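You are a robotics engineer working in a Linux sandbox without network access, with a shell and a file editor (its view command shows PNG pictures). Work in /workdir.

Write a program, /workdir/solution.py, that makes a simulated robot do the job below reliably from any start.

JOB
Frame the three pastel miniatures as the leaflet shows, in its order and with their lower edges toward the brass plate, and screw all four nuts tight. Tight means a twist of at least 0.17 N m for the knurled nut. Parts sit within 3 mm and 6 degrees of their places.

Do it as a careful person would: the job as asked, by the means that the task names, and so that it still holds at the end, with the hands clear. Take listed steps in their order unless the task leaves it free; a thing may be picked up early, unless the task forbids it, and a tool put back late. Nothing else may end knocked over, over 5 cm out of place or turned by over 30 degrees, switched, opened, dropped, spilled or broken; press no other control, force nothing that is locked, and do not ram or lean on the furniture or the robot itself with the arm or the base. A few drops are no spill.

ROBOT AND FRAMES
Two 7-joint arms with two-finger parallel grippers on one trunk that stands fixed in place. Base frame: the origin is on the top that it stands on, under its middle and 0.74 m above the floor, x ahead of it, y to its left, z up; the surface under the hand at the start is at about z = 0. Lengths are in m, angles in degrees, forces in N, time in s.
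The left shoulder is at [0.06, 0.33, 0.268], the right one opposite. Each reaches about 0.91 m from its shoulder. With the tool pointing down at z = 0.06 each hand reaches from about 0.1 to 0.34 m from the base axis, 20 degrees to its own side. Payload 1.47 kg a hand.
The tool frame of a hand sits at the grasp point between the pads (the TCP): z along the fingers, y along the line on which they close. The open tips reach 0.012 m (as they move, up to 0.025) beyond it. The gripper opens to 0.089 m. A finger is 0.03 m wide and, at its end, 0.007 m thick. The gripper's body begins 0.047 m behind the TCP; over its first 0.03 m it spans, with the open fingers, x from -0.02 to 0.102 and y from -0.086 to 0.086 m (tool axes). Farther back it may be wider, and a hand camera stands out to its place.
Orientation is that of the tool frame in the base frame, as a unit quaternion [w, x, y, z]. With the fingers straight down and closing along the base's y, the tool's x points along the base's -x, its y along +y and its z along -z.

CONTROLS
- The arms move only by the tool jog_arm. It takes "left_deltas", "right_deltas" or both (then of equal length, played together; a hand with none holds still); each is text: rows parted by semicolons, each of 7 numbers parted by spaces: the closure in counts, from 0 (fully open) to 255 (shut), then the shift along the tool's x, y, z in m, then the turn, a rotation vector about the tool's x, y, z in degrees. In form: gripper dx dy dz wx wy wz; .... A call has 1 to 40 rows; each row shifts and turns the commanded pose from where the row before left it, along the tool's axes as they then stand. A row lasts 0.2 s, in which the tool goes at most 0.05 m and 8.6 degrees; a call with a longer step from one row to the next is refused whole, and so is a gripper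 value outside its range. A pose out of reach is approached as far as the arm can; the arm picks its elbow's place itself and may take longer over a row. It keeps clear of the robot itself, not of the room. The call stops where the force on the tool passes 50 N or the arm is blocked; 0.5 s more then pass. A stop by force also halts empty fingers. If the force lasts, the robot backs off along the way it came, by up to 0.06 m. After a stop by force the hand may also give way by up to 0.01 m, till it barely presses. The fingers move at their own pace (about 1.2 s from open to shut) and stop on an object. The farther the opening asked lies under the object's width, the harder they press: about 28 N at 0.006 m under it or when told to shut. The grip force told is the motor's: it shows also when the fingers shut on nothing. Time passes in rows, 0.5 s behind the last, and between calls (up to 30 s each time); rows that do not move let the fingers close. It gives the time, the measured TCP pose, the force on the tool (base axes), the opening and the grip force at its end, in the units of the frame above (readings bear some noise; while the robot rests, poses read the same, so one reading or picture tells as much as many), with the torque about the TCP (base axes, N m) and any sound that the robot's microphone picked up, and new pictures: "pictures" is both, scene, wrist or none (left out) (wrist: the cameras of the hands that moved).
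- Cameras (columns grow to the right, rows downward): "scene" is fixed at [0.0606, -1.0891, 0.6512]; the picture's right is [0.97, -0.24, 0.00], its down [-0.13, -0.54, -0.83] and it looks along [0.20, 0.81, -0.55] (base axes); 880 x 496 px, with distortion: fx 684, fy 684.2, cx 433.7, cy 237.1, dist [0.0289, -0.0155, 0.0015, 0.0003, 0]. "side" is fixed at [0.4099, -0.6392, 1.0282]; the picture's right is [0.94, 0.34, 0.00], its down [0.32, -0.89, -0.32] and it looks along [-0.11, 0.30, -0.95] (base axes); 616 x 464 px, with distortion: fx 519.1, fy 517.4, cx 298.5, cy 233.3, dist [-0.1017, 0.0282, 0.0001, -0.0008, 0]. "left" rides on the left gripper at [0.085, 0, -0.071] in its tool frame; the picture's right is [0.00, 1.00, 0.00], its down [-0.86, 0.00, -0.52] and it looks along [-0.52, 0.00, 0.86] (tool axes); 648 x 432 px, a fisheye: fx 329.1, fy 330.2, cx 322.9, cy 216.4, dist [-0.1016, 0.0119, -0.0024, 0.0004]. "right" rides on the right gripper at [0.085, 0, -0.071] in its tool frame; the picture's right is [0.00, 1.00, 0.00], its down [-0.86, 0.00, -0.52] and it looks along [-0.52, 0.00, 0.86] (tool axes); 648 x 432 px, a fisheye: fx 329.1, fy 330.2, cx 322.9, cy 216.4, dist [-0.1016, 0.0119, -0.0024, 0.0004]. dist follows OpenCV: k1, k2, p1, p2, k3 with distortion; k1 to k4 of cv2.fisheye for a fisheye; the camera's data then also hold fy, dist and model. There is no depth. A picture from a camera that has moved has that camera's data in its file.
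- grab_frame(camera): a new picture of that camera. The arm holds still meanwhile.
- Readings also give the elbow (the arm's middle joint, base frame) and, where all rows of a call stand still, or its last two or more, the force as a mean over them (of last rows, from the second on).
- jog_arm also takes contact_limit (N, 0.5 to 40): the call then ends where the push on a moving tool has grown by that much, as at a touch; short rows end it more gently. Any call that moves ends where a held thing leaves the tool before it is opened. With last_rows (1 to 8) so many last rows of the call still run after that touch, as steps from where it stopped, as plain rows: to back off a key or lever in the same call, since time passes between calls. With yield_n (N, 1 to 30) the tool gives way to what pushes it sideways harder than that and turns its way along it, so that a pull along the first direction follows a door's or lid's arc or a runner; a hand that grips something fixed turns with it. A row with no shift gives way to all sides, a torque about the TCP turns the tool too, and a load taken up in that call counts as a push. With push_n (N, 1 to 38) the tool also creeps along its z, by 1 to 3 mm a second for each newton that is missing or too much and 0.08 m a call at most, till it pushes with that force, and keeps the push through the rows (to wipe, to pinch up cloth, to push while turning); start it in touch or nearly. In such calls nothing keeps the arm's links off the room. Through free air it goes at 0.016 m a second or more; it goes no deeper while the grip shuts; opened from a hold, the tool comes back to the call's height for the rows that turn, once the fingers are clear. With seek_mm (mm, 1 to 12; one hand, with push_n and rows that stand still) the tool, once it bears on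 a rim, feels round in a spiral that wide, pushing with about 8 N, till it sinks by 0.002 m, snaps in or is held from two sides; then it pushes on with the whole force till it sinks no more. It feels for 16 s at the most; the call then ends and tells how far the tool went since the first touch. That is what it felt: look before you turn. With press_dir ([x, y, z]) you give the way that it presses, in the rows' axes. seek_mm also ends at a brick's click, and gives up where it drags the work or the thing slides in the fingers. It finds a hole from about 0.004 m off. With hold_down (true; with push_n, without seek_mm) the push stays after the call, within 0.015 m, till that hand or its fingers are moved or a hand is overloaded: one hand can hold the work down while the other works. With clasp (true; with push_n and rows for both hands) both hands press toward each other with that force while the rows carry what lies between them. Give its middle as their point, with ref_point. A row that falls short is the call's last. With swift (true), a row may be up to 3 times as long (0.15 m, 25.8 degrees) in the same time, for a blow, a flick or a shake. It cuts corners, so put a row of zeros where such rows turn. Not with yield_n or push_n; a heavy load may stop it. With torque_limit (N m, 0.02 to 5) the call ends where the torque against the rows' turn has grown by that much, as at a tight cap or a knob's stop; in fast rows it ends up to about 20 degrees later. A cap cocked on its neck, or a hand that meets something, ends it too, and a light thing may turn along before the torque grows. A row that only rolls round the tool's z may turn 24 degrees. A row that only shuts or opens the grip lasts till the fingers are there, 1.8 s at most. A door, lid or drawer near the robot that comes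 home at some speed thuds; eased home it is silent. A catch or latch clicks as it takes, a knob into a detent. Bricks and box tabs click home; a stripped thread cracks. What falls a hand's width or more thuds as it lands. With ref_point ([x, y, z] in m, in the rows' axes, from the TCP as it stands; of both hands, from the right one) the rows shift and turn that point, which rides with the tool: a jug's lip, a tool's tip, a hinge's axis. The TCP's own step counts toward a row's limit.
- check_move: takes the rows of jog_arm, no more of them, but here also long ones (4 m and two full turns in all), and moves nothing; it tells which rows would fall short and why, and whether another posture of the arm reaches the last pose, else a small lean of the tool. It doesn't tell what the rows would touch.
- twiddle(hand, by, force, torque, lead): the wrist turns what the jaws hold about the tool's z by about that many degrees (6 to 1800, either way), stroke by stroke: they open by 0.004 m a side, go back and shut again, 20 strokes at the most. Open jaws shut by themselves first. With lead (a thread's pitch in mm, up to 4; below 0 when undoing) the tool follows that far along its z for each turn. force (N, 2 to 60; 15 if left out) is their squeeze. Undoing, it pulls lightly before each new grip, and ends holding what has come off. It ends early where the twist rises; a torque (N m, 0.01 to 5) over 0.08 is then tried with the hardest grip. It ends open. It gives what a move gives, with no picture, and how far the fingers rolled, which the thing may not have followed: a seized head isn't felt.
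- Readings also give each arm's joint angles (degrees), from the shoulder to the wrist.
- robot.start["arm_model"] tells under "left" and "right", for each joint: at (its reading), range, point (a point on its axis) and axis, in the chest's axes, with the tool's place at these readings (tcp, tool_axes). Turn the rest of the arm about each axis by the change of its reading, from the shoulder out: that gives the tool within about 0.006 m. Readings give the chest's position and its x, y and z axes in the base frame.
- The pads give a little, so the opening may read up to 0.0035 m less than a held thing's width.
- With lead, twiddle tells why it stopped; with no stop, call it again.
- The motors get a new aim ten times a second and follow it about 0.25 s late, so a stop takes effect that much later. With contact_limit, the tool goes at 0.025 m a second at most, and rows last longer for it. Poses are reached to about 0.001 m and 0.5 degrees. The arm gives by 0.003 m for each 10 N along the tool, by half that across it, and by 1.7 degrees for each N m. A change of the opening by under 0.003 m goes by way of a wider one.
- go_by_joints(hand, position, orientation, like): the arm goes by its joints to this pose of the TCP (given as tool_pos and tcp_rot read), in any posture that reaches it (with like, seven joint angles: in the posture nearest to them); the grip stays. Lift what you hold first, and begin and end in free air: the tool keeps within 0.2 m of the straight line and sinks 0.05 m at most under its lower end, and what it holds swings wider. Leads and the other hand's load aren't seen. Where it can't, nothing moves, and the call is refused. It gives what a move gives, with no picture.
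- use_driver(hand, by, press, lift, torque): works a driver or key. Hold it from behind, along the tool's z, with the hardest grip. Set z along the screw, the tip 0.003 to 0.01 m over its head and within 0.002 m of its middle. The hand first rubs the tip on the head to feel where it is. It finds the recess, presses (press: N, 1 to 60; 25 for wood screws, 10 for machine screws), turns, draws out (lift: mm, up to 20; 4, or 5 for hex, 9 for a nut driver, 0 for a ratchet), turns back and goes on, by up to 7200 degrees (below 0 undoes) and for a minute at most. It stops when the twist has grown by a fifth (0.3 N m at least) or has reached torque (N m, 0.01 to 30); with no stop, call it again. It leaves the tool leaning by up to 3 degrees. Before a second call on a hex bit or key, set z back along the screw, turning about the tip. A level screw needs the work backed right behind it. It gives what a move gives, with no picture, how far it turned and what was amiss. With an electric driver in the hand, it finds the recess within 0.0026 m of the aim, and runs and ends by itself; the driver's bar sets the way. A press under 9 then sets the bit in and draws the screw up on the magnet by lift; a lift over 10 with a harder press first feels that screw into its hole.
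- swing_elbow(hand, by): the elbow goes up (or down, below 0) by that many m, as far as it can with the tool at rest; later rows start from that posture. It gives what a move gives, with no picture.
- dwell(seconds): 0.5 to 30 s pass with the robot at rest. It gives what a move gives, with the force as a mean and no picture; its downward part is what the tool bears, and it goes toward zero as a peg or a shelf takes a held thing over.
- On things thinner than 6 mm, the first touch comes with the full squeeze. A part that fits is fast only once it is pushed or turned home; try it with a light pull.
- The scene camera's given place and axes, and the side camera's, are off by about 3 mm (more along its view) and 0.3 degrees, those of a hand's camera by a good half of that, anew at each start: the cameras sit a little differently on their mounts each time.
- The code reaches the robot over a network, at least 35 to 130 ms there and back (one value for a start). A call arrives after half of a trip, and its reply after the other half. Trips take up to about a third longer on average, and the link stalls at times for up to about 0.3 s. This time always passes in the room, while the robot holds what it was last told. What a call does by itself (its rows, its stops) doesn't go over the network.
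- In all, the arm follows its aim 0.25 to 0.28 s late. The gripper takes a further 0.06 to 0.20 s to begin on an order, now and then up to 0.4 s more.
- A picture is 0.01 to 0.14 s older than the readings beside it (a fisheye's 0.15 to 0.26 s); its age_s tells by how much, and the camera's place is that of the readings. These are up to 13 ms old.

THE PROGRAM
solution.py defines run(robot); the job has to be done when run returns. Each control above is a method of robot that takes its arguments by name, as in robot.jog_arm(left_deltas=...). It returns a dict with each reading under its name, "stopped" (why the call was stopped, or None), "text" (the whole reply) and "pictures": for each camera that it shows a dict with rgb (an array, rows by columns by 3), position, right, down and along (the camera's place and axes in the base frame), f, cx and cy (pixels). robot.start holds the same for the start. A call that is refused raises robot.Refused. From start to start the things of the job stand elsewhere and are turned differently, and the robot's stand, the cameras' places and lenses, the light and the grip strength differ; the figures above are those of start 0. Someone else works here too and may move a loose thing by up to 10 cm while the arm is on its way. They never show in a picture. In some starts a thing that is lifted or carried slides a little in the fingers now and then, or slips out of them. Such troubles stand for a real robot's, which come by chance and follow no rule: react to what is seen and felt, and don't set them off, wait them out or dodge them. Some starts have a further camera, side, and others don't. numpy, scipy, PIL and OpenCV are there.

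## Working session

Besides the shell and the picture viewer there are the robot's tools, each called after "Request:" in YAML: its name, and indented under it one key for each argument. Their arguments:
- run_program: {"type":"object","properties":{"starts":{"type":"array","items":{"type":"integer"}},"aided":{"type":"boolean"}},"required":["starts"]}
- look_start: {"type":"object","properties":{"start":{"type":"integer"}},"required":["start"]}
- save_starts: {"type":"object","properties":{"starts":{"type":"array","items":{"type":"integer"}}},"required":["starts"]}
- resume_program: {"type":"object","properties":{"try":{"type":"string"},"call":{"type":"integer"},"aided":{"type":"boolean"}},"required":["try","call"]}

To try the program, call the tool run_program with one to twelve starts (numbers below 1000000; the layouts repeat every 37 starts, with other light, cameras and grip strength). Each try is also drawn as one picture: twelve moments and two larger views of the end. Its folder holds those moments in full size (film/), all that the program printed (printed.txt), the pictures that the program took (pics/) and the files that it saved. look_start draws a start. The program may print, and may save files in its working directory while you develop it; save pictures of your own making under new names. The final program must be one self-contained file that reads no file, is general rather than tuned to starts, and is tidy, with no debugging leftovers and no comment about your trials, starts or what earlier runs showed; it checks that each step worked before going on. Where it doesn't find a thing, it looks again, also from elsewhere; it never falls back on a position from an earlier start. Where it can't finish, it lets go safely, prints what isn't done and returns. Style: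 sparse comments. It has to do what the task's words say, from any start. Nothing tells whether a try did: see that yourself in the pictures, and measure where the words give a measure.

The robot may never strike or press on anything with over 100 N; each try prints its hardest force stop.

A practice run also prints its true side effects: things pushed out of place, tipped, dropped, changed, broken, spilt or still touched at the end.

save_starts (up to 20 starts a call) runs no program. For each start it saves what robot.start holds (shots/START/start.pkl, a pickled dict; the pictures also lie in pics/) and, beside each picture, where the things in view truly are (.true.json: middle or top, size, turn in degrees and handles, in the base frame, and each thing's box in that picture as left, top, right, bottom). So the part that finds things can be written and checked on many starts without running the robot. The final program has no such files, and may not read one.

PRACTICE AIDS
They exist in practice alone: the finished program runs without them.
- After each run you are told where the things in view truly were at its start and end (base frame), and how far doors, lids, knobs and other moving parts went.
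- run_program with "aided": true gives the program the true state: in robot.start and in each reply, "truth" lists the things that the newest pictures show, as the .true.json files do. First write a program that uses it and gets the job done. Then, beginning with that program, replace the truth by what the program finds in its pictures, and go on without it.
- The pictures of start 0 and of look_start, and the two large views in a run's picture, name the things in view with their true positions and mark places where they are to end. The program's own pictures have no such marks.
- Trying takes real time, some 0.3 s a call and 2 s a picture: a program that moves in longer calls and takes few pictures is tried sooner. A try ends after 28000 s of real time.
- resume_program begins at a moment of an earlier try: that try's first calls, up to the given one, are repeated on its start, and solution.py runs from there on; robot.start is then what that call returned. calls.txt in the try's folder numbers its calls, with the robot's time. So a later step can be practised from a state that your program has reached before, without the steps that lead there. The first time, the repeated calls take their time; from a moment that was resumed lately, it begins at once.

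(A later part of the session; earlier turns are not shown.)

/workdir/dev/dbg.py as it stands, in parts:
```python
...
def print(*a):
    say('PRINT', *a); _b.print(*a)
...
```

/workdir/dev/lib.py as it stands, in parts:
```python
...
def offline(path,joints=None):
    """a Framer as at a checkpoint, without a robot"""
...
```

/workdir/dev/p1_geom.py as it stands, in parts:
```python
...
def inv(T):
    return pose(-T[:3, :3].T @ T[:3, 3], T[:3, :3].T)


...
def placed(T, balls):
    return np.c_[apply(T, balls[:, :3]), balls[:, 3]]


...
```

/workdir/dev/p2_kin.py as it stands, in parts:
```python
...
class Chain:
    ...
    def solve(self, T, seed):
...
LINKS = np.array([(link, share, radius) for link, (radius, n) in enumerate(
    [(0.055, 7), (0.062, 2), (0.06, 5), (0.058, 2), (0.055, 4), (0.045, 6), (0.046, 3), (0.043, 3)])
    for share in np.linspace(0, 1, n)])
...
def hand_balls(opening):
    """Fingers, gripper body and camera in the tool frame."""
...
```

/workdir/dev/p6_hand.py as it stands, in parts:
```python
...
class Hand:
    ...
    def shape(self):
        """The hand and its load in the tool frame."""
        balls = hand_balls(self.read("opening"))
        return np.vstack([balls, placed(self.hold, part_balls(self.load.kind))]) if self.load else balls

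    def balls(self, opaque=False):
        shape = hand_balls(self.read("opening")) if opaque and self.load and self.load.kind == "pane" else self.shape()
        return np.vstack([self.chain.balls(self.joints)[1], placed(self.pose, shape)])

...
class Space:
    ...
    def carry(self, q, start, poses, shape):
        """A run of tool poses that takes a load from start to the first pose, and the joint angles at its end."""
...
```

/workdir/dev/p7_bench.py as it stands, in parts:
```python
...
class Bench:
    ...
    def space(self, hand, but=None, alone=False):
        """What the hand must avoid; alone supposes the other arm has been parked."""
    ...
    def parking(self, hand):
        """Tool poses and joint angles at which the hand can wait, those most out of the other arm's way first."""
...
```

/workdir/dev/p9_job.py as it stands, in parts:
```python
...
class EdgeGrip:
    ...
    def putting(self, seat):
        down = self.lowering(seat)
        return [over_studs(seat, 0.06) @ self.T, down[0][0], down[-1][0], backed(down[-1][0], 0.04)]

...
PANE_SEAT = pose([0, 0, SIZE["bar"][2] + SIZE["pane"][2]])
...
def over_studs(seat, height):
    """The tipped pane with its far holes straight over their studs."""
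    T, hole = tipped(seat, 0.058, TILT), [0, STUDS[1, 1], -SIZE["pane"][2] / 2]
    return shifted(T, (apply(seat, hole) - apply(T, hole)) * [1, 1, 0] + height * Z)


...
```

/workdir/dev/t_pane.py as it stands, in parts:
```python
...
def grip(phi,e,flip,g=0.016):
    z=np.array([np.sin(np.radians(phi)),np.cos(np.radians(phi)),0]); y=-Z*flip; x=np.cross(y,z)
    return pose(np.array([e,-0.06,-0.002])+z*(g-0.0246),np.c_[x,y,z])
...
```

```bash
cd /workdir/dev; cat mk.sh ed.py trace.py fast.py res.py lib.py; cat dbg.py | head -120; ls; ls ../runs | tail -15
```

```text
cd /workdir/dev; cat p[0-9]_*.py dbg.py "$@" > ../solution.py; cd ..; python3 -m py_compile solution.py
d='/workdir/dev/'
def sub(f,a,b):
    s=open(d+f).read(); assert s.count(a)==1,(f,a,s.count(a)); open(d+f,'w').write(s.replace(a,b))
def cut(f,a,b,new):
    s=open(d+f).read(); assert s.count(a)==1,(f,a,s.count(a)); i=s.index(a); j=s.index(b,i+1) if b else len(s); open(d+f,'w').write(s[:i]+new+s[j:])

def _wrap(cls,name,after=None,before=None):
    f=getattr(cls,name)
    def g(self,*a,**k):
        if before: before(self,*a,**k)
        try: r=f(self,*a,**k)
        except Trouble as e:
            if not getattr(e,'told',0): say('TROUBLE in',name,e); e.told=1
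            raise
        if after: after(self,r,*a,**k)
        return r
    g.__name__='_g'; g.__code__=g.__code__.replace(co_name='_g'); setattr(cls,name,g)
def _true(kind,T):
    c=[t for t in _TRUTH.get('now',[]) if kind_of({'spacer':'bar','knurled':'nut','acrylic':'pane'}.get(t['name'].split()[0],t['name'].split()[0]))==kind.split()[-1]]
    if not c or T is None: return ''
    m=middle_of(kind,T); t=min(c,key=lambda t:np.linalg.norm(m-t['centre'])); return 'off %s yaw %.0f/%.0f tilt %.0f/%d'%((1000*(m-t['centre'])).round(1),heading(T[:3,0]),t['yaw'],tilt_of(T),t['tilt'])
_wrap(Framer,'mount',before=lambda s,p:say('MOUNT',p.name),after=lambda s,r,p:checkpoint(('mounted ' if p.seat is not None else 'moved ')+p.name))
_wrap(Framer,'recover',before=lambda s,p:checkpoint('recover '+p.name,part=s.parts.index(p) if p in s.parts else None))
_wrap(Scout,"notice_perched",before=lambda s,*a:setattr(s,"n0",len(s.parts)),after=lambda s,r,*a:(s.missing() or len(s.parts)>s.n0) and say("  perched; missing",s.missing(),[(p.kind,"%.2f"%p.support,_true(p.kind,p.T)) for p in s.parts[s.n0:]]))
_wrap(Scout,'survey',after=lambda s,r:(say('PANE',err(s.pane.T,s.stand),'BOARD',err(s.board,level(s.frame,0)),s.leaflet is not None),checkpoint('surveyed')))
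_wrap(Scout,'notice',after=lambda s,r,*a,**k:say('  loose',' '.join('%s%s%s'%(p.name[:3]+'E'*(p.kind[0]=='e'),(1000*p.middle).round().astype(int),'t%.0f'%tilt_of(p.T) if tilt_of(p.T)>1 else '') for p in s.loose())))
_wrap(Scout,'locate',after=lambda s,r,p,*a:say('  located',p.name,_true(p.kind,p.T)))
_wrap(Scout,'find_pane',after=lambda s,r,*a:say('  pane found',r,_true('pane',s.pane.T)))
_wrap(Handler,'take',after=lambda s,r,p:say('TOOK',p.name,r[0].side,r[0].grip.pitch,'%.1f'%r[0].grip.cost,r[1]))
_g0=Handler.gauge; Handler.gauge=lambda s,h,v:_g0(h,v)
_wrap(Handler,'gauge',before=lambda s,h,v:setattr(h,'h0',h.hold),after=lambda s,r,h,v:say('  gauged',h.load.name,'SLID' if gap(h.hold,h.h0)[0]>0.002 or gap(h.hold,h.h0)[1]>3 else '',err(h.pose@h.hold,h.pose@h.h0),_true(h.load.kind,h.pose@h.hold)))
_wrap(Handler,'sits',after=lambda s,r,p,v:r or say('  not sitting',p.name,_true(p.kind,p.T)))
_wrap(Framer,'watch_pane',before=lambda s,h:setattr(h,'h0',h.hold),after=lambda s,r,h:say('  watched',err(h.pose@h.hold,h.pose@h.h0),_true('pane',h.pose@h.hold)))
_wrap(Framer,'hook_pane',after=lambda s,r,*a:say('HOOKED',r))
_wrap(Framer,'take_pane',after=lambda s,r:(say('TOOK pane',r.side,r.grip.skew),checkpoint('pane held')))
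_wrap(Framer,'touch',after=lambda s,r,*a:say('TOUCH height %.4f'%r))
for _n in ('slide_pane','retighten','insert','screw_on','lay_down','lay_pane','look_round','check_seats'): _wrap(Framer,_n,before=lambda s,*a,_n=_n:say('  >',_n))
_wrap(Hand,'arrive',before=lambda s,g,r:gap(g,s.pose)[0]>0.003 and say('  ARRIVE off',(1000*(s.pose-g)[:3,3]).round(1),_where(8)))
_wrap(Hand,'arrive',before=lambda s,g,r:r['stopped'] or say('  DEV',s.side[0],*(1000*(s.pose-g)[:3,3]).round(2),'%.2f'%gap(g,s.pose)[1],_where(8)))
_wrap(Hand,'rest',before=lambda s:setattr(s,'a0',s.aim),after=lambda s,r:say('  DEV',s.side[0],*(1000*(s.pose-s.a0)[:3,3]).round(2),'%.2f'%gap(s.a0,s.pose)[1],'REST' if s.aim is s.a0 else 'RESET'))
_run0=run
def run(robot):
    try: _run0(robot)
    except Exception: say('CRASH',_tb.format_exc()); _b.print('CRASH',_tb.format_exc()[-300:])
    say('END real %.0fs cpu %.0fs undone %s'%(_time.time()-_T0,_time.process_time(),_BENCH[0].undone()))

def _tighten(self, hand, nut, turns):
    hand.call("twiddle", hand=hand.side, by=200.0, force=15, torque=TWIST, lead=1.0)
    hand.aim, hand.asked = hand.pose, hand.read("opening")
    hand.move(raised(hand.aim, 0.06), step=0.015); nut.tight = True
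    nut.seat = raised(nut.seat, 0.0055); nut.T = self.frame @ nut.seat
Handler.tighten = _tighten

def resume(robot, path, until=None, before=None):
    b, extra = restore(robot, Framer, path)
    if until is not None:
        u0 = Framer.undone; Framer.undone = lambda s: u0(s) if len(u0(s)) > until else []
    try:
        if before: before(b)
        if extra.get('part') is not None: b.recover(b.parts[extra['part']])
        b.assemble()
    except Trouble as e: say('STOPPED', e)
    except Exception: say('CRASH', _tb.format_exc())
    say('END real %.0fs cpu %.0fs undone %s' % (_time.time() - _T0, _time.process_time(), Framer.undone(b)))
    return b
import pickle,sys,os,glob,time,json
sys.path.insert(0,'/workdir/dev')
from mont import mont
exec(''.join(open(f).read() for f in sorted(glob.glob('/workdir/dev/p[0-9]_*.py'))))
np.set_printoptions(precision=3,suppress=True,linewidth=200)
def records(run):
    out=[]
    with open(glob.glob(f'/workdir/runs/{run}/log.pkl')[0],'rb') as f:
        while True:
            try: out.append(pickle.load(f))
            except EOFError: return out
def mkview(r,mount=None):
    p=dict(r['pic']); p['rgb']=cv2.imdecode(p['rgb'],1)
    v=View(p,r['T']@(r['mount'] if mount is None else mount)); v.tool=r['T']; v.n=r['n']
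    v.blank(placed(r['T'],hand_balls(r['opening'])))
    if r.get('robot') is not None: v.blank(r['robot'])
    return v
def bgr(im): return np.clip(im,0,255).astype(np.uint8)[...,::-1].copy()
def show(run,idx,cols=3,scale=1,out='/workdir/v/a.png',mask=False):
    R=records(run); ims=[]
    for i in idx:
        v=mkview(R[i]); im=v.rgb.copy()
        if mask: im[v.usable==0]+=(60,0,0)
        ims.append(bgr(im))
    mont(ims,cols,out,scale,list(idx))
def overlay(v,items,centre,size=0.09,px=420,gamma=0.6):
    """crop of a view round a 3D point, with outlines drawn"""
    c=v.project(centre); d=np.linalg.norm(centre-v.eye); half=min(size/d*v.focal[0]*0.6,260); k=px/2/half
    M=np.array([[k,0,px/2-k*c[0]],[0,k,px/2-k*c[1]]])
    im=cv2.warpAffine(bgr(255*(v.rgb/255)**gamma),M,(px,px),flags=cv2.INTER_CUBIC)
    for T,outline,col in items:
        e=outline(apply(inv(T),v.eye)); p=v.project(apply(T,e[:,0])); ok=v.shows(p)
        for q in (p[ok]@M[:,:2].T+M[:,2]): cv2.circle(im,(int(q[0]*8),int(q[1]*8)),8,col,-1,cv2.LINE_AA,3)
    return im
def err(A,B):
    D=inv(B)@A; return np.r_[D[:3,3]*1000,np.degrees(rotvec(D[:3,:3]))]
class _B(Bench):
    def __init__(s,r): s.board=r['board']; s.frame=r['frame']
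exec(open('/workdir/dev/aid.py').read().split('def truth_parts')[0])
def rec_truth(r):
    b=_B(r); return [truth_pose(b,t) for t in r['truth'] if t['name'].split()[0] in ORDER+('spacer','knurled')]
def shape_fit(sets,make,p0,doubt,contrast=other_colour,free=(0,1,5),faint=0.1,rounds=4):
    """sets: [(views,T)]; make(p)->outline with fixed point count; returns p"""
    p=np.array(p0,float); sets=[list(s) for s in sets]
    for it in range(rounds):
        A=np.zeros((len(p),len(p))); g=np.zeros(len(p)); rs=[]
        for s in sets:
            views,T=s; T,su=fit(views,T,make(p),contrast,doubt,(4,3),faint=faint); s[1]=T
            if su<0.6: continue
            Js=[];ys=[];ws=[]
            for v in views:
                eye=apply(inv(T),v.eye); e0=make(p)(eye); f=find_edges(v,T,make(p),contrast,3,())
                if f is None: continue
                P0=apply(T,e0[:,0]); idx=np.array([np.argmin(np.abs(P0-q).sum(1)) for q in f[0]])
                D=[]
                for k in range(len(p)):
                    e1=make(p+np.eye(len(p))[k]*1e-7)(eye)
                    D.append((((apply(T,e1[:,0])-P0)/1e-7)[idx]*f[1]).sum(1) if len(e1)==len(e0) else np.zeros(len(idx)))
                off,tr=pick_edges(f[2],f[3],f[4],np.zeros(len(idx)),0.8,faint)
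                Js.append(np.c_[motion_rows(f[0],f[1],T)[:,list(free)],np.array(D).T]); ys.append(off); ws.append(tr/(1+(off/0.7)**2)**2)
            J=np.vstack(Js); y=np.concatenate(ys); w=np.concatenate(ws); H=J.T@(w[:,None]*J)+np.eye(J.shape[1])*1e-3; b=J.T@(w*y); n=len(free)
            K=H[n:,:n]@np.linalg.inv(H[:n,:n]); A+=H[n:,n:]-K@H[:n,n:]; g+=b[n:]-K@b[:n]; rs.append(np.sqrt((w*y*y).sum()/w.sum()))
        p=p+np.linalg.solve(A+np.eye(len(p))*1e5,g); print(len(rs),'rms %.3f'%np.mean(rs),p*1000)
    return p,sets
def take_sets(runs):
    out=[]
    for run in runs:
        R=records(run)
        for i,r in enumerate(R[:-3]):
            if R[i+3]['load'] and all('take' in x['tag'] and not x['load'] for x in R[i:i+3]):
                name=R[i+3]['load']; T=min((T for n,T in rec_truth(R[i+2]) if n==name),key=lambda T:np.linalg.norm(T[:3,3]-R[i+2]['T'][:3,3]))
                out.append((run,i,name,[mkview(x) for x in R[i:i+3]],T))
    return out
def bench(r):
    b=Framer.__new__(Framer); b.frame,b.board=r['frame'],r['board']; b.parts=[]; b.hands=[]; b.leaflet=None; b.grey=r.get('grey')
    for k,n,T,s in r['parts']:
        p=Part(k,n,T); p.seat=inv(b.frame)@T if s else None; b.parts.append(p)
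    b.pane=[p for p in b.parts if p.kind=='pane'][0]
    return b
def vs_truth(p,r):
    c=[t for t in r['truth'] or [] if kind_of({'spacer':'bar','knurled':'nut','acrylic':'pane'}.get(t['name'].split()[0],t['name'].split()[0]))==p.kind.split()[-1]]
    if not c: return '?'
    m=p.middle; t=min(c,key=lambda t:np.linalg.norm(m-t['centre'])); return '%s s%.2f off %s yaw %.0f/%.0f tilt %.0f/%d'%(p.name,p.support,(1000*(m-t['centre'])).round(1),heading(p.T[:3,0]),t['yaw'],tilt_of(p.T),t['tilt'])
def offline(path,joints=None):
    """a Framer as at a checkpoint, without a robot"""
    st=pickle.load(open('/workdir/runs/'+path,'rb')); s0=pickle.load(open('/workdir/shots/0/start.pkl','rb'))
    class Rb: start={**s0,**st.get('readings',{}),'arm_model':st['arm_model']}
    b=Framer(Rb); vars(b).update(st['bench']); b.parts=[]
    for d in st['bench']['parts']: b.parts.append(Part(d['kind'],d['name'])); vars(b.parts[-1]).update(d)
    for h,d,l in zip(b.hands,st['hands'],st['loads']):
        vars(h).update(d); h.load=None if l is None else b.parts[l]
        if h.grip: g=object.__new__(globals()[h.grip[0]]); vars(g).update(h.grip[1]); h.grip=g
        if 'readings' not in st:
            L=[l for l in open('/workdir/runs/'+path.split('/')[0]+'/log.txt') if l.startswith('    %s go_ #'%h.side[0]) and int(l.split('#')[1].split()[0])<=st['n']][-1]
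            q=h.chain.solve(h.aim,np.radians([float(x) for x in L.split('[')[3].split(']')[0].split()]))
            x,y,z,w=Rotation.from_matrix(h.aim[:3,:3]).as_quat()
            h.readings.update({h.side+'_joint angles':np.degrees(q),h.side+'_tool_pos':h.aim[:3,3],h.side+'_tcp_rot':[w,x,y,z],h.side+'_opening':h.grip.width if h.load and h.load.kind!='pane' else h.asked})
    b.pane=[p for p in b.parts if p.kind=='pane'][0]
    return b


# ================================================================ development harness (not in the final file)
import pickle as _pk, time as _time, sys as _sys, traceback as _tb, builtins as _b
np.set_printoptions(precision=4, suppress=True, linewidth=220)
_log = open('log.txt', 'w'); _LOG = []; _TRUTH = {}; _T0 = _time.time(); _BENCH = []
def say(*a):
    _log.write(' '.join(str(x) for x in a) + '\n'); _log.flush()
def print(*a):
    say('PRINT', *a); _b.print(*a)
def _where(n=4):
    return '<'.join(f.name for f in _tb.extract_stack()[::-1][2:2+n] if not f.name.startswith('_'))
_N = [0]
class _Counted:
    def __init__(s, robot): s.r, s.Refused, s.start = robot, robot.Refused, dict(robot.start)
    def __getattr__(s, n):
        def f(**kw):
            r = getattr(s.r, n)(**kw); _N[0] += 1; return r
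        return f
def checkpoint(tag, **extra):
    b = _BENCH[0]
    st = dict(bench={k: v for k, v in vars(b).items() if k not in ('robot', 'left', 'right', 'hands')}, n=_N[0], extra=extra, readings={k:v for k,v in b.left.readings.items() if k not in ('pictures','text')}, arm_model=b.robot.start['arm_model'],
              hands=[{k: v for k, v in vars(h).items() if k not in ('robot', 'readings', 'chain', 'load', 'waits')} for h in b.hands],
              loads=[b.parts.index(h.load) if h.load else None for h in b.hands])
    st['bench']['parts'] = [vars(p) for p in b.parts]; st['bench'].pop('pane')
    for d in st['hands']: g = d['grip']; d['grip'] = g and (type(g).__name__, vars(g))
    _pk.dump(st, open('state_%d.pkl' % _N[0], 'wb')); say('CHECKPOINT', _N[0], tag)
def restore(robot, cls, path):
    st = _pk.load(open('/workdir/runs/' + path, 'rb')); robot.start = dict(robot.start); robot.start['arm_model'] = st['arm_model']
    b = cls(robot); _N[0] = st['n']; vars(b).update(st['bench']); b.parts = []
    for d in st['bench']['parts']:
        b.parts.append(Part(d['kind'], d['name'])); vars(b.parts[-1]).update(d)
    for h, d, l in zip(b.hands, st['hands'], st['loads']):
        vars(h).update(d); h.load = None if l is None else b.parts[l]
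        if h.grip: g = object.__new__(globals()[h.grip[0]]); vars(g).update(h.grip[1]); h.grip = g
    b.pane = [p for p in b.parts if p.kind == 'pane'][0]
    return b, st['extra']
_call0 = Hand.call
def _call(self, control, **kw):
    try:
        r = _call0(self, control, **kw)
    except Trouble as e:
        say('   !!', self.side[0], control, str(e)[:200], _where(), 'o', self.read('opening'), self.pose[:3, 3], 't%.1f' % self.readings['time'], (self.readings.get('stopped') or '')[:100], kw.get(self.side + '_deltas', '').count(';') + 1); raise
    if control != 'dwell':
        extra = {k: v for k, v in r.items() if not k.startswith(('left_', 'right_', 'chest', 'text', 'time', 'truth', 'pictures', 'stopped', 'left joints', 'right joints'))}
        st = r['stopped'] or ''
        say('   ', self.side[0], control[:3], '#%d %.0fs' % (_N[0], r['time']), self.pose[:3, 3], 'o%.4f' % self.read('opening'), 'F', self.read('ft_force'),
            np.round(np.degrees(self.joints)).astype(int) if control[:2] == 'go' else '', 'TOUCH' if 'changed by as much' in st else st[:150], extra or '', _where())
    return r
Hand.call = _call
_look0 = Hand.look
def _look(self):
    got = {}
    robot = self.robot
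    class Tap:
        Refused = robot.Refused
        def __getattr__(s, n): return getattr(robot, n)
        def grab_frame(s, **kw):
            got['r'] = robot.grab_frame(**kw); return got['r']
    self.robot = Tap()
    try: v = _look0(self)
    finally: self.robot = robot
    p = dict(got['r']['pictures'][self.side]); p['rgb'] = cv2.imencode('.png', np.ascontiguousarray(p['rgb']))[1]
    tr = got['r'].get('truth'); tr = tr.get('things') if isinstance(tr, dict) else tr
    if tr: _TRUTH['now'] = tr
    b = _BENCH[0] if _BENCH else None
    v.n = len(_LOG)
    rec = dict(n=len(_LOG), tag=_where(6), side=self.side, T=self.pose, mount=self.mount, opening=self.read('opening'), pic=p, truth=tr, time=self.readings['time'],
               load=self.load and self.load.name, hold=self.hold, frame=b and b.frame, grey=b and b.grey, board=b and b.board,
               parts=b and [(q.kind, q.name, q.T, q.seat is not None) for q in b.parts],
               robot=b and np.vstack([MAST, b.other(self).balls(True), self.balls()[:26]]))
    _LOG.append(rec['n'])
    with open('log.pkl', 'ab') as f: _pk.dump(rec, f)
    say('    view', rec['n'], self.side[0], rec['tag'])
    return v
Hand.look = _look
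_init0 = Bench.__init__
def _init(self, robot):
    _init0(self, _Counted(robot)); _BENCH[:] = [self]
Bench.__init__ = _init
def err(A,B):
    D=inv(B)@A; return np.r_[D[:3,3]*1000,np.degrees(rotvec(D[:3,:3]))].round(2)
def tell(*words):
    say('   TRUTH',[(t['name'][:7],t['centre'],t['yaw'],t['tilt']) for t in _TRUTH.get('now',[]) if any(w in t['name'] for w in words)])
aid.py
ba0.pkl
base0.py
dbg.py
drops.py
e10.py
e11.py
e12.py
e13.py
e14.py
e15.py
e6.py
e7.py
e8.py
e9.py
ed.py
fast.py
h.pkl
lg.sh
lib.py
loc.py
mk.sh
mont.py
old
p0_head.py
p1_geom.py
p2_kin.py
p3_cam.py
p4_fit.py
p5_parts.py
p6_hand.py
p7_bench.py
p7_scout.py
p8_handle.py
p9_job.py
rectfn.py
res.py
sum.sh
sv.py
t_ba.py
t_ba2.py
t_chart.py
t_clr.py
t_d2.py
t_d3.py
t_d4.py
t_d5.py
t_dist.py
t_drop.py
t_g.py
t_h.py
t_kin.py
t_m.py
t_mast.py
t_name.py
t_pane.py
t_plan.py
t_pn.py
t_rect.py
t_side.py
t_spot.py
t_u.py
t_val.py
t_w.py
t_w2.py
t_w3.py
t_z.py
trace.py
truth.pkl
val.pkl
watch.pkl
033_start57
034_start48
035_start48
036_start76
036_start80
036_start81
036_start82
036_start83
036_start87
037_start88
037_start89
037_start90
037_start91
037_start92
037_start93
```

```bash
cd /workdir; grep -n -i "CHECKPOINT\|refus\|Trying again\|Stopped" runs/037_start90/printed.txt | cut -c1-260 | head -50; echo; grep -n "CHECKPOINT\|refus\|Trying again\|Stopped" runs/037_start89/printed.txt | cut -c1-260 | head -40
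```

```text
1:Trying again: the left hand fell short.
2:Trying again: no hand can take the pane to the frame.
3:Trying again: no hand can take the pane to the frame.
4:Trying again: no hand can take the pane to the frame.
5:Trying again: no hand can take the pane to the frame.
6:Trying again: no hand can take the pane to the frame.
7:Trying again: no hand can take the pane to the frame.
8:Trying again: no hand can take the pane to the frame.
9:Trying again: no hand can take the pane to the frame.
10:Trying again: no hand can take the pane to the frame.
11:Trying again: no hand can take the pane to the frame.
12:Trying again: no hand can take the pane to the frame.
13:Trying again: no hand can take the pane to the frame.
14:Trying again: no hand can take the pane to the frame.
15:Trying again: no hand can take the pane to the frame.
16:Trying again: no hand can take the pane to the frame.
17:Trying again: no hand can take the pane to the frame.
18:Trying again: no hand can take the pane to the frame.
19:Trying again: no hand can take the pane to the frame.
20:Trying again: no hand can take the pane to the frame.
21:Trying again: no hand can take the pane to the frame.
22:Trying again: no hand can take the pane to the frame.
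23:Trying again: no hand can take the pane to the frame.
24:Trying again: no hand can take the pane to the frame.
25:Stopped: the pane could not be put in. Not done: pane, nut, nut, nut, nut.

1:Trying again: the pane does not go onto the studs.
2:Trying again: the nut slipped out of the fingers.
```

```bash
cd /workdir; grep -n "CHECKPOINT" runs/037_start90/log.txt | head -14; awk '/CHECKPOINT 228/{f=1} f{print} /CHECKPOINT 254/{exit}' runs/037_start90/log.txt | grep -v DEV | cut -c1-250; cat runs/037_start90/calls.txt | sed -n 225,256p | cut -c1-200
```

```text
72:CHECKPOINT 49 surveyed
129:CHECKPOINT 79 mounted sunset
186:CHECKPOINT 109 mounted birch
242:CHECKPOINT 139 mounted moonlight
298:CHECKPOINT 169 mounted bar
355:CHECKPOINT 199 mounted bar
413:CHECKPOINT 228 pane held
491:CHECKPOINT 254 recover pane
528:CHECKPOINT 273 recover pane
565:CHECKPOINT 292 recover pane
602:CHECKPOINT 311 recover pane
639:CHECKPOINT 330 recover pane
676:CHECKPOINT 349 recover pane
713:CHECKPOINT 368 recover pane
CHECKPOINT 228 pane held
  > lay_pane
    l jog #229 373s [ 0.3659 -0.2497  0.1255] o0.0040 F [-0.4, -0.4, -1.2]    follow<move<carry<lay_pane
    l jog #230 374s [ 0.3579 -0.2499  0.0949] o0.0040 F [-0.7, -0.8, -1.6]    follow<move<lay_pane
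    r go_ #231 378s [ 0.2902 -0.7133  0.186 ] o0.0232 F [0.4, 0.5, -0.6] [-49   0 -12 124   5  58  86]   swing<go<look_from<<genexpr>
    r go_ #232 380s [ 0.5277 -0.3354  0.1331] o0.0232 F [-0.1, -0.7, 0.2] [ 44   9 -45 126   9  48 173]   swing<go<look_from<<genexpr>
    view 48 r look<look_from<<genexpr><watch_pane<lay_pane
    r go_ #235 389s [ 0.5275 -0.1658  0.1333] o0.0232 F [0.3, -0.3, 0.8] [  16   11    3  119   -1   49 -160]   swing<go<look_from<<genexpr>
    view 49 r look<look_from<<genexpr><watch_pane<lay_pane
  watched [-1.08  0.93 -2.1  -0.6  -0.04 -2.79] off [ 0.6  0.7 -1.1] yaw -92/-92 tilt 13/13
    l jog #238 393s [ 0.3574 -0.2535  0.0859] o0.0040 F [-0.3, 0.0, -1.1]    follow<move<lay_pane
    r go_ #239 394s [ 0.5264 -0.1654  0.1331] o0.0232 F [0.1, 0.2, 0.2] [  17   11    3  120   -1   49 -160]   swing<go<look_from<<genexpr>
    view 50 r look<look_from<<genexpr><watch_pane<lay_pane
    r go_ #242 402s [ 0.5269 -0.3356  0.1331] o0.0232 F [0.2, 0.8, -1.1] [ 44  10 -46 125   9  48 173]   swing<go<look_from<<genexpr>
    view 51 r look<look_from<<genexpr><watch_pane<lay_pane
  watched [-0.13 -0.49 -0.95 -0.11  0.18  0.13] off [-0.7  0.7 -2.6] yaw -90/-90 tilt 12/12
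   !! r go_by_joints go_by_joints was refused: it found no way there; nothing moved swing<go<<genexpr><park o 0.0232 [ 0.527  -0.3354  0.1331] t403.6  1
   !! r go_by_joints go_by_joints was refused: it found no way there; nothing moved swing<go<<genexpr><park o 0.0232 [ 0.527  -0.3354  0.1331] t403.6  1
   !! r go_by_joints go_by_joints was refused: it found no way there; nothing moved swing<go<<genexpr><park o 0.0232 [ 0.527  -0.3354  0.1331] t403.6  1
   !! r go_by_joints go_by_joints was refused: it found no way there; nothing moved swing<go<<genexpr><park o 0.0232 [ 0.527  -0.3354  0.1331] t403.6  1
   !! r go_by_joints go_by_joints was refused: it found no way there; nothing moved swing<go<<genexpr><park o 0.0232 [ 0.527  -0.3354  0.1331] t403.6  1
   !! r go_by_joints go_by_joints was refused: it found no way there; nothing moved swing<go<<genexpr><park o 0.0232 [ 0.527  -0.3354  0.1331] t403.6  1
   !! r go_by_joints go_by_joints was refused: it found no way there; nothing moved swing<go<<genexpr><park o 0.0232 [ 0.527  -0.3354  0.1331] t403.6  1
   !! r go_by_joints go_by_joints was refused: it found no way there; nothing moved swing<go<<genexpr><park o 0.0232 [ 0.527  -0.3354  0.1331] t403.6  1
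   !! r go_by_joints go_by_joints was refused: it found no way there; nothing moved swing<go<<genexpr><park o 0.0232 [ 0.527  -0.3354  0.1331] t403.6  1
   !! r go_by_joints go_by_joints was refused: it found no way there; nothing moved swing<go<<genexpr><park o 0.0232 [ 0.527  -0.3354  0.1331] t403.6  1
    r go_ #245 409s [ 0.3525 -0.6684  0.1923] o0.0232 F [1.2, -0.7, 0.1] [ -7  -2 -43 124   1  58  89]   swing<go<<genexpr><park
   !! r go_by_joints go_by_joints was refused: it found no way there; nothing moved swing<go<<genexpr><park o 0.0232 [ 0.3525 -0.6684  0.1923] t409.1  1
   !! r go_by_joints go_by_joints was refused: it found no way there; nothing moved swing<go<<genexpr><park o 0.0232 [ 0.3525 -0.6684  0.1923] t409.1  1
   !! r go_by_joints go_by_joints was refused: it found no way there; nothing moved swing<go<<genexpr><park o 0.0232 [ 0.3525 -0.6684  0.1923] t409.1  1
   !! r go_by_joints go_by_joints was refused: it found no way there; nothing moved swing<go<<genexpr><park o 0.0232 [ 0.3525 -0.6684  0.1923] t409.1  1
   !! r go_by_joints go_by_joints was refused: it found no way there; nothing moved swing<go<<genexpr><park o 0.0232 [ 0.3525 -0.6684  0.1923] t409.1  1
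   !! r go_by_joints go_by_joints was refused: it found no way there; nothing moved swing<go<<genexpr><park o 0.0232 [ 0.3525 -0.6684  0.1923] t409.1  1
   !! r go_by_joints go_by_joints was refused: it found no way there; nothing moved swing<go<<genexpr><park o 0.0232 [ 0.3525 -0.6684  0.1923] t409.1  1
   !! r go_by_joints go_by_joints was refused: it found no way there; nothing moved swing<go<<genexpr><park o 0.0232 [ 0.3525 -0.6684  0.1923] t409.1  1
   !! r go_by_joints go_by_joints was refused: it found no way there; nothing moved swing<go<<genexpr><park o 0.0232 [ 0.3525 -0.6684  0.1923] t409.1  1
   !! r go_by_joints go_by_joints was refused: it found no way there; nothing moved swing<go<<genexpr><park o 0.0232 [ 0.3525 -0.6684  0.1923] t409.1  1
   !! r go_by_joints go_by_joints was refused: it found no way there; nothing moved swing<go<<genexpr><park o 0.0232 [ 0.3525 -0.6684  0.1923] t409.1  1
   !! r go_by_joints go_by_joints was refused: it found no way there; nothing moved swing<go<<genexpr><park o 0.0232 [ 0.3525 -0.6684  0.1923] t409.1  1
   !! r go_by_joints go_by_joints was refused: it found no way there; nothing moved swing<go<<genexpr><park o 0.0232 [ 0.3525 -0.6684  0.1923] t409.1  1
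   !! r go_by_joints go_by_joints was refused: it found no way there; nothing moved swing<go<<genexpr><park o 0.0232 [ 0.3525 -0.6684  0.1923] t409.1  1
   !! r go_by_joints go_by_joints was refused: it found no way there; nothing moved swing<go<<genexpr><park o 0.0232 [ 0.3525 -0.6684  0.1923] t409.1  1
   !! r go_by_joints go_by_joints was refused: it found no way there; nothing moved swing<go<<genexpr><park o 0.0232 [ 0.3525 -0.6684  0.1923] t409.1  1
   !! r go_by_joints go_by_joints was refused: it found no way there; nothing moved swing<go<<genexpr><park o 0.0232 [ 0.3525 -0.6684  0.1923] t409.1  1
   !! r go_by_joints go_by_joints was refused: it found no way there; nothing moved swing<go<<genexpr><park o 0.0232 [ 0.3525 -0.6684  0.1923] t409.1  1
   !! r go_by_joints go_by_joints was refused: it found no way there; nothing moved swing<go<<genexpr><park o 0.0232 [ 0.3525 -0.6684  0.1923] t409.1  1
   !! r go_by_joints go_by_joints was refused: it found no way there; nothing moved swing<go<<genexpr><park o 0.0232 [ 0.3525 -0.6684  0.1923] t409.1  1
   !! r go_by_joints go_by_joints was refused: it found no way there; nothing moved swing<go<<genexpr><park o 0.0232 [ 0.3525 -0.6684  0.1923] t409.1  1
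   !! r go_by_joints go_by_joints was refused: it found no way there; nothing moved swing<go<<genexpr><park o 0.0232 [ 0.3525 -0.6684  0.1923] t409.1  1
    l jog #246 414s [ 0.3576 -0.2535  0.0838] o0.0040 F [0.2, -0.2, -1.2]    follow<move<hook_pane
    l jog #248 418s [ 0.3582 -0.2537  0.0701] o0.0040 F [-0.3, -0.1, -1.5]    feel<hook_pane<lay_pane
HOOKED True
    l jog #250 424s [ 0.3622 -0.2563  0.0684] o0.0513 F [0.2, -0.6, 0.2]    follow<lay_pane<mount
    l jog #252 426s [ 0.3417 -0.2496  0.0787] o0.0513 F [-1.0, 0.5, -0.6]    follow<move<withdraw<lay_pane
    l jog #253 427s [ 0.3417 -0.2494  0.1042] o0.0513 F [0.3, -0.9, 1.3]   {'left hand out of reach, approached as far as the arm can': 'row 2 (row 2: the arm would meet the other arm; short by 0.004 m and 0.0 degrees)'} follow<move<withdraw<lay_pane
  ARRIVE off [ -0.1   0.3 -20. ] follow<move<withdraw<lay_pane<mount
TROUBLE in arrive the left hand fell short
PRINT Trying again: the left hand fell short.
CHECKPOINT 254 recover pane
225 360.4 s jog_arm
226 366.4 s jog_arm
227 368.1 s jog_arm
228 370.1 s jog_arm
229 373.2 s jog_arm
230 374.4 s jog_arm
231 377.8 s go_by_joints
232 380.5 s go_by_joints
233 381.6 s dwell
234 381.7 s grab_frame
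235 389.2 s go_by_joints
236 390.3 s dwell
237 390.5 s grab_frame
238 392.8 s jog_arm
239 393.7 s go_by_joints
240 394.8 s dwell
241 394.9 s grab_frame
242 402.5 s go_by_joints
243 403.6 s dwell
244 403.7 s grab_frame
245 409.1 s go_by_joints
246 414.5 s jog_arm
247 415.7 s dwell
248 417.7 s jog_arm
249 418.9 s dwell
250 423.8 s jog_arm
251 424.9 s dwell
252 426.2 s jog_arm
253 427.2 s jog_arm
254 428.3 s dwell
255 429.4 s dwell
256 430.6 s dwell
```

```bash
cd /workdir; awk '/CHECKPOINT 254/{f=1} f{print} /CHECKPOINT 273/{exit}' runs/037_start90/log.txt | grep -v DEV | cut -c1-220; cd dev; cat > t_u2.py <<'E'
from lib import *
b=offline('037_start90/state_254.pkl')
l,r=b.hands
print(np.degrees(l.joints),np.degrees(r.joints))
A=l.balls(); 
def rep(q):
    T,L=r.chain.balls(q); B=np.vstack([L,placed(T,hand_balls(0.023))])
    d=np.linalg.norm(B[:,None,:3]-A[None,:,:3],axis=2)-B[:,None,3]-A[None,:,3]
    i,j=np.unravel_index(d.argmin(),d.shape); print(np.degrees(q).round(),'%.3f'%d.min(),i,j,B[i],A[j], 'links9+: %.3f'%d[9:].min())
for q in ([-49,0,-12,124,5,58,86],[44,9,-45,126,9,48,173],[16,11,3,119,-1,49,-160],[-7,-2,-43,124,1,58,89]): rep(np.radians(q))
for T,q in b.parking(r): print(T[:3,3]); rep(q)
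print(len(LINKS))
E
python3 t_u2.py; grep -c "refused" ../runs/03[0-7]*/log.txt
```

```text
CHECKPOINT 254 recover pane
MOUNT pane
    l go_ #257 433s [0.5899 0.2879 0.1938] o0.0513 F [0.4, -0.2, -0.1] [ 18  12   0 115 -48  59  22]   swing<go<<genexpr><park
    l go_ #258 436s [0.3813 0.5989 0.2604] o0.0513 F [0.8, 0.1, 0.2] [-38 -11  -2 123   0  68   1]   swing<go<<genexpr><park
    r go_ #259 437s [ 0.4447 -0.221   0.1634] o0.0232 F [0.3, 1.0, 0.4] [ 20  -8  -4 138  -1  51 139]   swing<go<look_at<measure_pane
    view 52 r look<look_at<measure_pane<take_pane<mount
    r go_ #262 440s [ 0.4515 -0.3058  0.1637] o0.0232 F [0.1, 0.4, -0.2] [  3 -10   1 139   0  51 138]   swing<go<look_at<measure_pane
    view 53 r look<look_at<measure_pane<take_pane<mount
    r go_ #265 444s [ 0.44   -0.1405  0.1633] o0.0232 F [-0.4, 0.2, 0.0] [ 14  -4  12 132   1  52 137]   swing<go<look_at<measure_pane
    view 54 r look<look_at<measure_pane<take_pane<mount
  loose nut[ 425 -599   18] nut[ 309 -284   18] nut[ 511 -565   18] nut[ 171 -275    8]
  pane found True off [-0.3  0.8  0. ] yaw -90/-90 tilt 0/0
  > slide_pane
    r jog #268 447s [ 0.4401 -0.1404  0.1633] o0.0028 F [-0.4, -0.7, 0.5]    follow<open<slide_pane
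    r jog #269 448s [ 0.4401 -0.1404  0.1634] o0.0028 F [0.2, 0.3, -0.2]    follow<open<slide_pane
    r go_ #270 451s [ 0.3535 -0.639   0.2113] o0.0028 F [-0.1, 0.5, 0.2] [-51  -7   4 128   0  60  69]   swing<go<<genexpr><park
    r go_ #271 454s [-0.1484 -0.6948  0.2595] o0.0028 F [0.2, -0.4, -0.8] [-118  -11   -2  123    0   67    0]   swing<go<<genexpr><park
    l jog #272 456s [0.3822 0.6    0.2601] o0.0021 F [0.6, 0.1, -0.6]    follow<open<slide_pane
    l jog #273 457s [0.3822 0.5999 0.2601] o0.0021 F [-0.7, -0.1, -1.0]    follow<open<slide_pane
TROUBLE in take_pane no hand can take the pane to the frame
PRINT Trying again: no hand can take the pane to the frame.
CHECKPOINT 273 recover pane
[ 75.5  34.    1.4 107.  -95.4  50.9  45. ] [ -7.   -1.5 -42.7 124.1   1.1  58.3  89.2]
[-49.   0. -12. 124.   5.  58.  86.] 0.013 8 28 [ 0.105 -0.291  0.268  0.062] [ 0.132 -0.184  0.216  0.046] links9+: 0.038
[ 44.   9. -45. 126.   9.  48. 173.] 0.054 8 28 [ 0.018 -0.287  0.268  0.062] [ 0.132 -0.184  0.216  0.046] links9+: 0.081
[  16.   11.    3.  119.   -1.   49. -160.] 0.027 8 28 [ 0.043 -0.272  0.268  0.062] [ 0.132 -0.184  0.216  0.046] links9+: 0.053
[ -7.  -2. -43. 124.   1.  58.  89.] 0.012 8 28 [ 0.067 -0.271  0.268  0.062] [ 0.132 -0.184  0.216  0.046] links9+: 0.048
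[-0.15  -0.694  0.26 ]
[-120.  -11.   -0.  123.    0.   68.   -0.] 0.062 5 28 [ 0.06  -0.33   0.225  0.055] [ 0.132 -0.184  0.216  0.046] links9+: 0.083
[-0.084 -0.725  0.26 ]
[-110.  -11.   -0.  123.    0.   68.   -0.] 0.062 5 28 [ 0.06  -0.33   0.225  0.055] [ 0.132 -0.184  0.216  0.046] links9+: 0.073
[-0.013 -0.744  0.26 ]
[-100.  -11.   -0.  123.    0.   68.   -0.] 0.057 8 28 [ 0.119 -0.341  0.268  0.062] [ 0.132 -0.184  0.216  0.046] links9+: 0.063
[ 0.06 -0.75  0.26]
[-90. -11.  -0. 123.   0.  68.  -0.] 0.047 8 28 [ 0.12  -0.33   0.268  0.062] [ 0.132 -0.184  0.216  0.046] links9+: 0.054
[-0.09 -0.59  0.26]
[-120.  -35.   -0.  143.   -0.   72.   -0.] 0.040 10 25 [ 0.135 -0.29   0.371  0.06 ] [ 0.176 -0.175  0.293  0.045] links9+: 0.040
[-0.09 -0.59  0.26]
[-120.  -35.   -0.  143.   -0.   72.  -90.] 0.040 10 25 [ 0.135 -0.29   0.371  0.06 ] [ 0.176 -0.175  0.293  0.045] links9+: 0.040
[-0.09 -0.59  0.26]
[-120.  -35.   -0.  143.   -0.   72.   90.] 0.040 10 25 [ 0.135 -0.29   0.371  0.06 ] [ 0.176 -0.175  0.293  0.045] links9+: 0.040
[-0.043 -0.612  0.26 ]
[-110.  -35.   -0.  143.   -0.   72.   -0.] 0.033 10 25 [ 0.127 -0.277  0.371  0.06 ] [ 0.176 -0.175  0.293  0.045] links9+: 0.033
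32
../runs/030_start41/log.txt:6
../runs/030_start42/log.txt:0
../runs/030_start48/log.txt:0
../runs/030_start57/log.txt:0
../runs/030_start64/log.txt:0
../runs/030_start70/log.txt:1
../runs/031_start57/log.txt:0
../runs/032_start57/log.txt:0
../runs/033_start57/log.txt:0
../runs/034_start48/log.txt:0
../runs/035_start48/log.txt:0
../runs/036_start76/log.txt:1
../runs/036_start80/log.txt:0
../runs/036_start81/log.txt:0
../runs/036_start82/log.txt:33
../runs/036_start83/log.txt:32
../runs/036_start87/log.txt:0
../runs/037_start88/log.txt:0
../runs/037_start89/log.txt:0
../runs/037_start90/log.txt:32
../runs/037_start91/log.txt:0
../runs/037_start92/log.txt:0
../runs/037_start93/log.txt:0
```

```bash
cd /workdir; for r in 036_start82 036_start83 030_start41 030_start70 036_start76; do echo == $r; grep -v DEV runs/$r/log.txt | grep -B3 -A3 refused | cut -c1-200 | sed 's/go_by_joints go_by_joints was refused//' | uniq -c | head -30; done; cd dev;  cat > t_u2.py <<'E'
from lib import *
b=offline('037_start90/state_228.pkl')
l,r=b.hands
seat=b.frame@PANE_SEAT
found=b.space(l).carry(l.joints,l.aim,l.grip.putting(seat),l.shape()); q0=found[1]
def rep(q,A):
    T,L=r.chain.balls(q); B=np.vstack([L,placed(T,hand_balls(0.023))])
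    d=np.linalg.norm(B[:,None,:3]-A[None,:,:3],axis=2)-B[:,None,3]-A[None,:,3]
    i,j=np.unravel_index(d.argmin(),d.shape); print(np.degrees(q).round(),'%.3f'%d.min(),i,j,B[i],A[j], 'links9+: %.3f'%d[9:].min())
for h in (0.028,0.017):
    ql=l.chain.solve(over_studs(seat,h)@inv(l.hold),q0); print(h,np.degrees(ql).round())
    T,L=l.chain.balls(ql); A=np.vstack([L,placed(T,hand_balls(0.004))])
    for q in ([-49,0,-12,124,5,58,86],[44,9,-45,126,9,48,173],[16,11,3,119,-1,49,-160],[-7,-2,-43,124,1,58,89],[-30,-2,-30,124,1,58,89],[-60,-5,-20,124,1,58,89]): rep(np.radians(q),A)
E
python3 t_u2.py
```

```text
== 036_start82
      1     r go_ #303 475s [ 0.5308 -0.3367  0.1318] o0.0236 F [0.5, 0.0, 0.2] [ 42  10 -44 125   9  48 173]   swing<go<look_from<<genexpr>
      1     view 64 r look<look_from<<genexpr><watch_pane<lay_pane
      1   watched [-0.02 -0.47 -0.59 -0.4  -0.12 -0.26] off [-0.5  0.2 -1.1] yaw -90/-90 tilt 12/12
      1    !! r : it found no way there; nothing moved swing<go<<genexpr><park o 0.0236 [ 0.5308 -0.3367  0.132 ] t476.1  1
      1     r go_ #306 482s [ 0.2906 -0.7178  0.196 ] o0.0236 F [-0.8, 0.5, 0.2] [-49  -1 -13 124   8  58  84]   swing<go<<genexpr><park
      1     r go_ #307 484s [-0.1502 -0.6931  0.2597] o0.0236 F [0.2, 0.0, -0.4] [-148  -12   26  123    6   68   -5]   swing<go<<genexpr><park
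      1     l jog #308 485s [ 0.3556 -0.2503  0.0836] o0.0037 F [0.6, 0.1, -0.9]    follow<move<hook_pane
      1 --
      1     r go_ #328 521s [ 0.5305 -0.3365  0.1316] o0.0236 F [0.0, -0.3, -0.5] [ 42  10 -44 125   9  48 172]   swing<go<look_from<<genexpr>
      1     view 68 r look<look_from<<genexpr><watch_pane<lay_pane
      1   watched [ 0.08 -0.75 -0.1  -0.36  0.14  0.24] off [-0.5  0.2 -1.4] yaw -90/-90 tilt 12/13
     32    !! r : it found no way there; nothing moved swing<go<<genexpr><park o 0.0236 [ 0.5302 -0.3368  0.1315] t522.4  1
      1     l jog #331 530s [ 0.3562 -0.2526  0.0836] o0.0039 F [0.2, 0.6, -1.0]    follow<move<hook_pane
      1     l jog #333 533s [ 0.3558 -0.2533  0.069 ] o0.0039 F [0.0, -0.2, -1.2]    feel<hook_pane<lay_pane
      1 HOOKED True
== 036_start83
      1     r go_ #283 470s [ 0.5286 -0.3362  0.1311] o0.0232 F [0.0, 0.4, 0.7] [ 42  10 -43 126   9  48 173]   swing<go<look_from<<genexpr>
      1     view 58 r look<look_from<<genexpr><watch_pane<lay_pane
      1   watched [-0.09 -0.2  -0.1   0.19 -0.06  0.03] off [-0.1  0.4 -0.9] yaw -90/-90 tilt 12/12
     10    !! r : it found no way there; nothing moved swing<go<<genexpr><park o 0.0232 [ 0.5286 -0.3362  0.1311] t470.9  1
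      1     r go_ #286 477s [ 0.353  -0.669   0.1928] o0.0232 F [-0.5, 0.4, 0.7] [ -3  -2 -47 124   0  58  89]   swing<go<<genexpr><park
     22    !! r : it found no way there; nothing moved swing<go<<genexpr><park o 0.0232 [ 0.353  -0.669   0.1928] t476.6  1
      1     l jog #287 480s [ 0.357  -0.2554  0.083 ] o0.0040 F [0.1, -1.0, -1.2]    follow<move<hook_pane
      1     l jog #289 484s [ 0.3577 -0.2542  0.0693] o0.0040 F [0.6, 0.1, -2.1]    feel<hook_pane<lay_pane
      1 HOOKED True
== 030_start41
      1     r go_ #225 365s [ 0.2641 -0.6738  0.1983] o0.0232 F [-0.6, 0.1, -0.1] [-73 -12  13 135   4  56  86]   swing<go<look_from<<genexpr>
      1     r go_ #226 367s [ 0.4272 -0.3344  0.1339] o0.0232 F [-0.3, -0.1, -1.4] [-31 -13  30 146   9  46 172]   swing<go<look_from<<genexpr>
      1     view 48 r look<look_from<<genexpr><watch_pane<lay_pane
      3    !! r : it found no way there; nothing moved swing<go<look_from<<genexpr> o 0.0232 [ 0.427  -0.335   0.1339] t368.6  1
      1     r go_ #229 377s [ 0.4278 -0.1642  0.1345] o0.0232 F [-0.2, -0.8, 0.4] [ -27   -8   50  139    8   46 -162]   swing<go<look_from<<genexpr>
      1     view 49 r look<look_from<<genexpr><watch_pane<lay_pane
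      1   watched [-1.83 -2.   -1.48 -0.5  -0.09 -3.21] off [-1.7  0.5 -0.2] yaw -93/-93 tilt 13/13
      1     l jog #232 381s [ 0.2609 -0.2303  0.0842] o0.0042 F [-0.2, 0.3, -2.4]    follow<move<lay_pane
      3    !! r : it found no way there; nothing moved swing<go<look_from<<genexpr> o 0.0232 [ 0.4276 -0.1643  0.1341] t381.2  1
      1     r go_ #233 382s [ 0.4275 -0.1644  0.1341] o0.0232 F [0.3, -0.7, 0.2] [ -27   -8   50  139    8   46 -162]   swing<go<look_from<<genexpr>
      1     view 50 r look<look_from<<genexpr><watch_pane<lay_pane
      1     r go_ #236 391s [ 0.4271 -0.3349  0.1347] o0.0232 F [0.1, -0.5, 0.2] [-32 -14  32 146  10  46 172]   swing<go<look_from<<genexpr>
== 030_start70
      1     view 55 r look<look_from<<genexpr><watch_pane<lay_pane
      1   watched [-1.17 -0.41 -1.02 -0.18 -0.45  1.65] off [-0.9  1.6 -0.3] yaw -88/92 tilt 12/12
      1     l jog #255 407s [0.3598 0.2495 0.085 ] o0.0039 F [0.1, -0.1, -2.3]    follow<move<lay_pane
      1    !! r : it found no way there; nothing moved swing<go<look_from<<genexpr> o 0.0887 [0.5312 0.3125 0.1814] t406.6  1
      1     r go_ #256 409s [0.5042 0.3415 0.1864] o0.0887 F [0.0, 0.1, 0.5] [  38   59   38   54  -41   47 -164]   swing<go<look_from<<genexpr>
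      1     view 56 r look<look_from<<genexpr><watch_pane<lay_pane
      1     r go_ #259 412s [0.5277 0.1586 0.1337] o0.0887 F [0.7, -0.7, -0.5] [  45   48    2   63   -2   70 -129]   swing<go<look_from<<genexpr>
== 036_start76
      1     r go_ #325 507s [ 0.5282 -0.335   0.1346] o0.0235 F [0.4, -0.5, 0.3] [ 44  10 -46 125   9  49 172]   swing<go<look_from<<genexpr>
      1     view 69 r look<look_from<<genexpr><watch_pane<lay_pane
      1   watched [ 0.17 -0.19 -0.12 -0.45  0.16 -0.35] off [-1.3 -0.4 -1. ] yaw -90/-90 tilt 13/13
      1    !! r : it found no way there; nothing moved swing<go<<genexpr><park o 0.0235 [ 0.5281 -0.3351  0.1345] t508.4  1
      1     r go_ #328 515s [ 0.2908 -0.7153  0.1969] o0.0235 F [-0.3, 0.4, -0.7] [-47  -2 -15 124   8  58  84]   swing<go<<genexpr><park
      1     r go_ #329 518s [-0.1504 -0.6933  0.2596] o0.0235 F [-0.3, -0.5, -0.3] [-148  -12   26  123    6   68   -5]   swing<go<<genexpr><park
      1     l jog #330 518s [ 0.3578 -0.2523  0.0825] o0.0038 F [0.2, 0.0, -1.4]    follow<move<hook_pane
0.028 [  83.   40.   -5.  108. -111.   61.   65.]
[-49.   0. -12. 124.   5.  58.  86.] 0.024 8 25 [ 0.105 -0.291  0.268  0.062] [ 0.148 -0.173  0.23   0.045] links9+: 0.060
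[ 44.   9. -45. 126.   9.  48. 173.] 0.069 8 25 [ 0.018 -0.287  0.268  0.062] [ 0.148 -0.173  0.23   0.045] links9+: 0.089
[  16.   11.    3.  119.   -1.   49. -160.] 0.042 8 25 [ 0.043 -0.272  0.268  0.062] [ 0.148 -0.173  0.23   0.045] links9+: 0.065
[ -7.  -2. -43. 124.   1.  58.  89.] 0.025 8 25 [ 0.067 -0.271  0.268  0.062] [ 0.148 -0.173  0.23   0.045] links9+: 0.062
[-30.  -2. -30. 124.   1.  58.  89.] 0.019 8 25 [ 0.09  -0.278  0.268  0.062] [ 0.148 -0.173  0.23   0.045] links9+: 0.056
[-60.  -5. -20. 124.   1.  58.  89.] 0.030 8 25 [ 0.112 -0.3    0.268  0.062] [ 0.148 -0.173  0.23   0.045] links9+: 0.062
0.017 [  83.   42.   -5.  108. -111.   62.   66.]
[-49.   0. -12. 124.   5.  58.  86.] 0.026 8 25 [ 0.105 -0.291  0.268  0.062] [ 0.147 -0.175  0.219  0.045] links9+: 0.067
[ 44.   9. -45. 126.   9.  48. 173.] 0.071 8 25 [ 0.018 -0.287  0.268  0.062] [ 0.147 -0.175  0.219  0.045] links9+: 0.093
[  16.   11.    3.  119.   -1.   49. -160.] 0.044 8 25 [ 0.043 -0.272  0.268  0.062] [ 0.147 -0.175  0.219  0.045] links9+: 0.069
[ -7.  -2. -43. 124.   1.  58.  89.] 0.027 8 25 [ 0.067 -0.271  0.268  0.062] [ 0.147 -0.175  0.219  0.045] links9+: 0.066
[-30.  -2. -30. 124.   1.  58.  89.] 0.021 8 25 [ 0.09  -0.278  0.268  0.062] [ 0.147 -0.175  0.219  0.045] links9+: 0.062
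[-60.  -5. -20. 124.   1.  58.  89.] 0.032 8 25 [ 0.112 -0.3    0.268  0.062] [ 0.147 -0.175  0.219  0.045] links9+: 0.068
```

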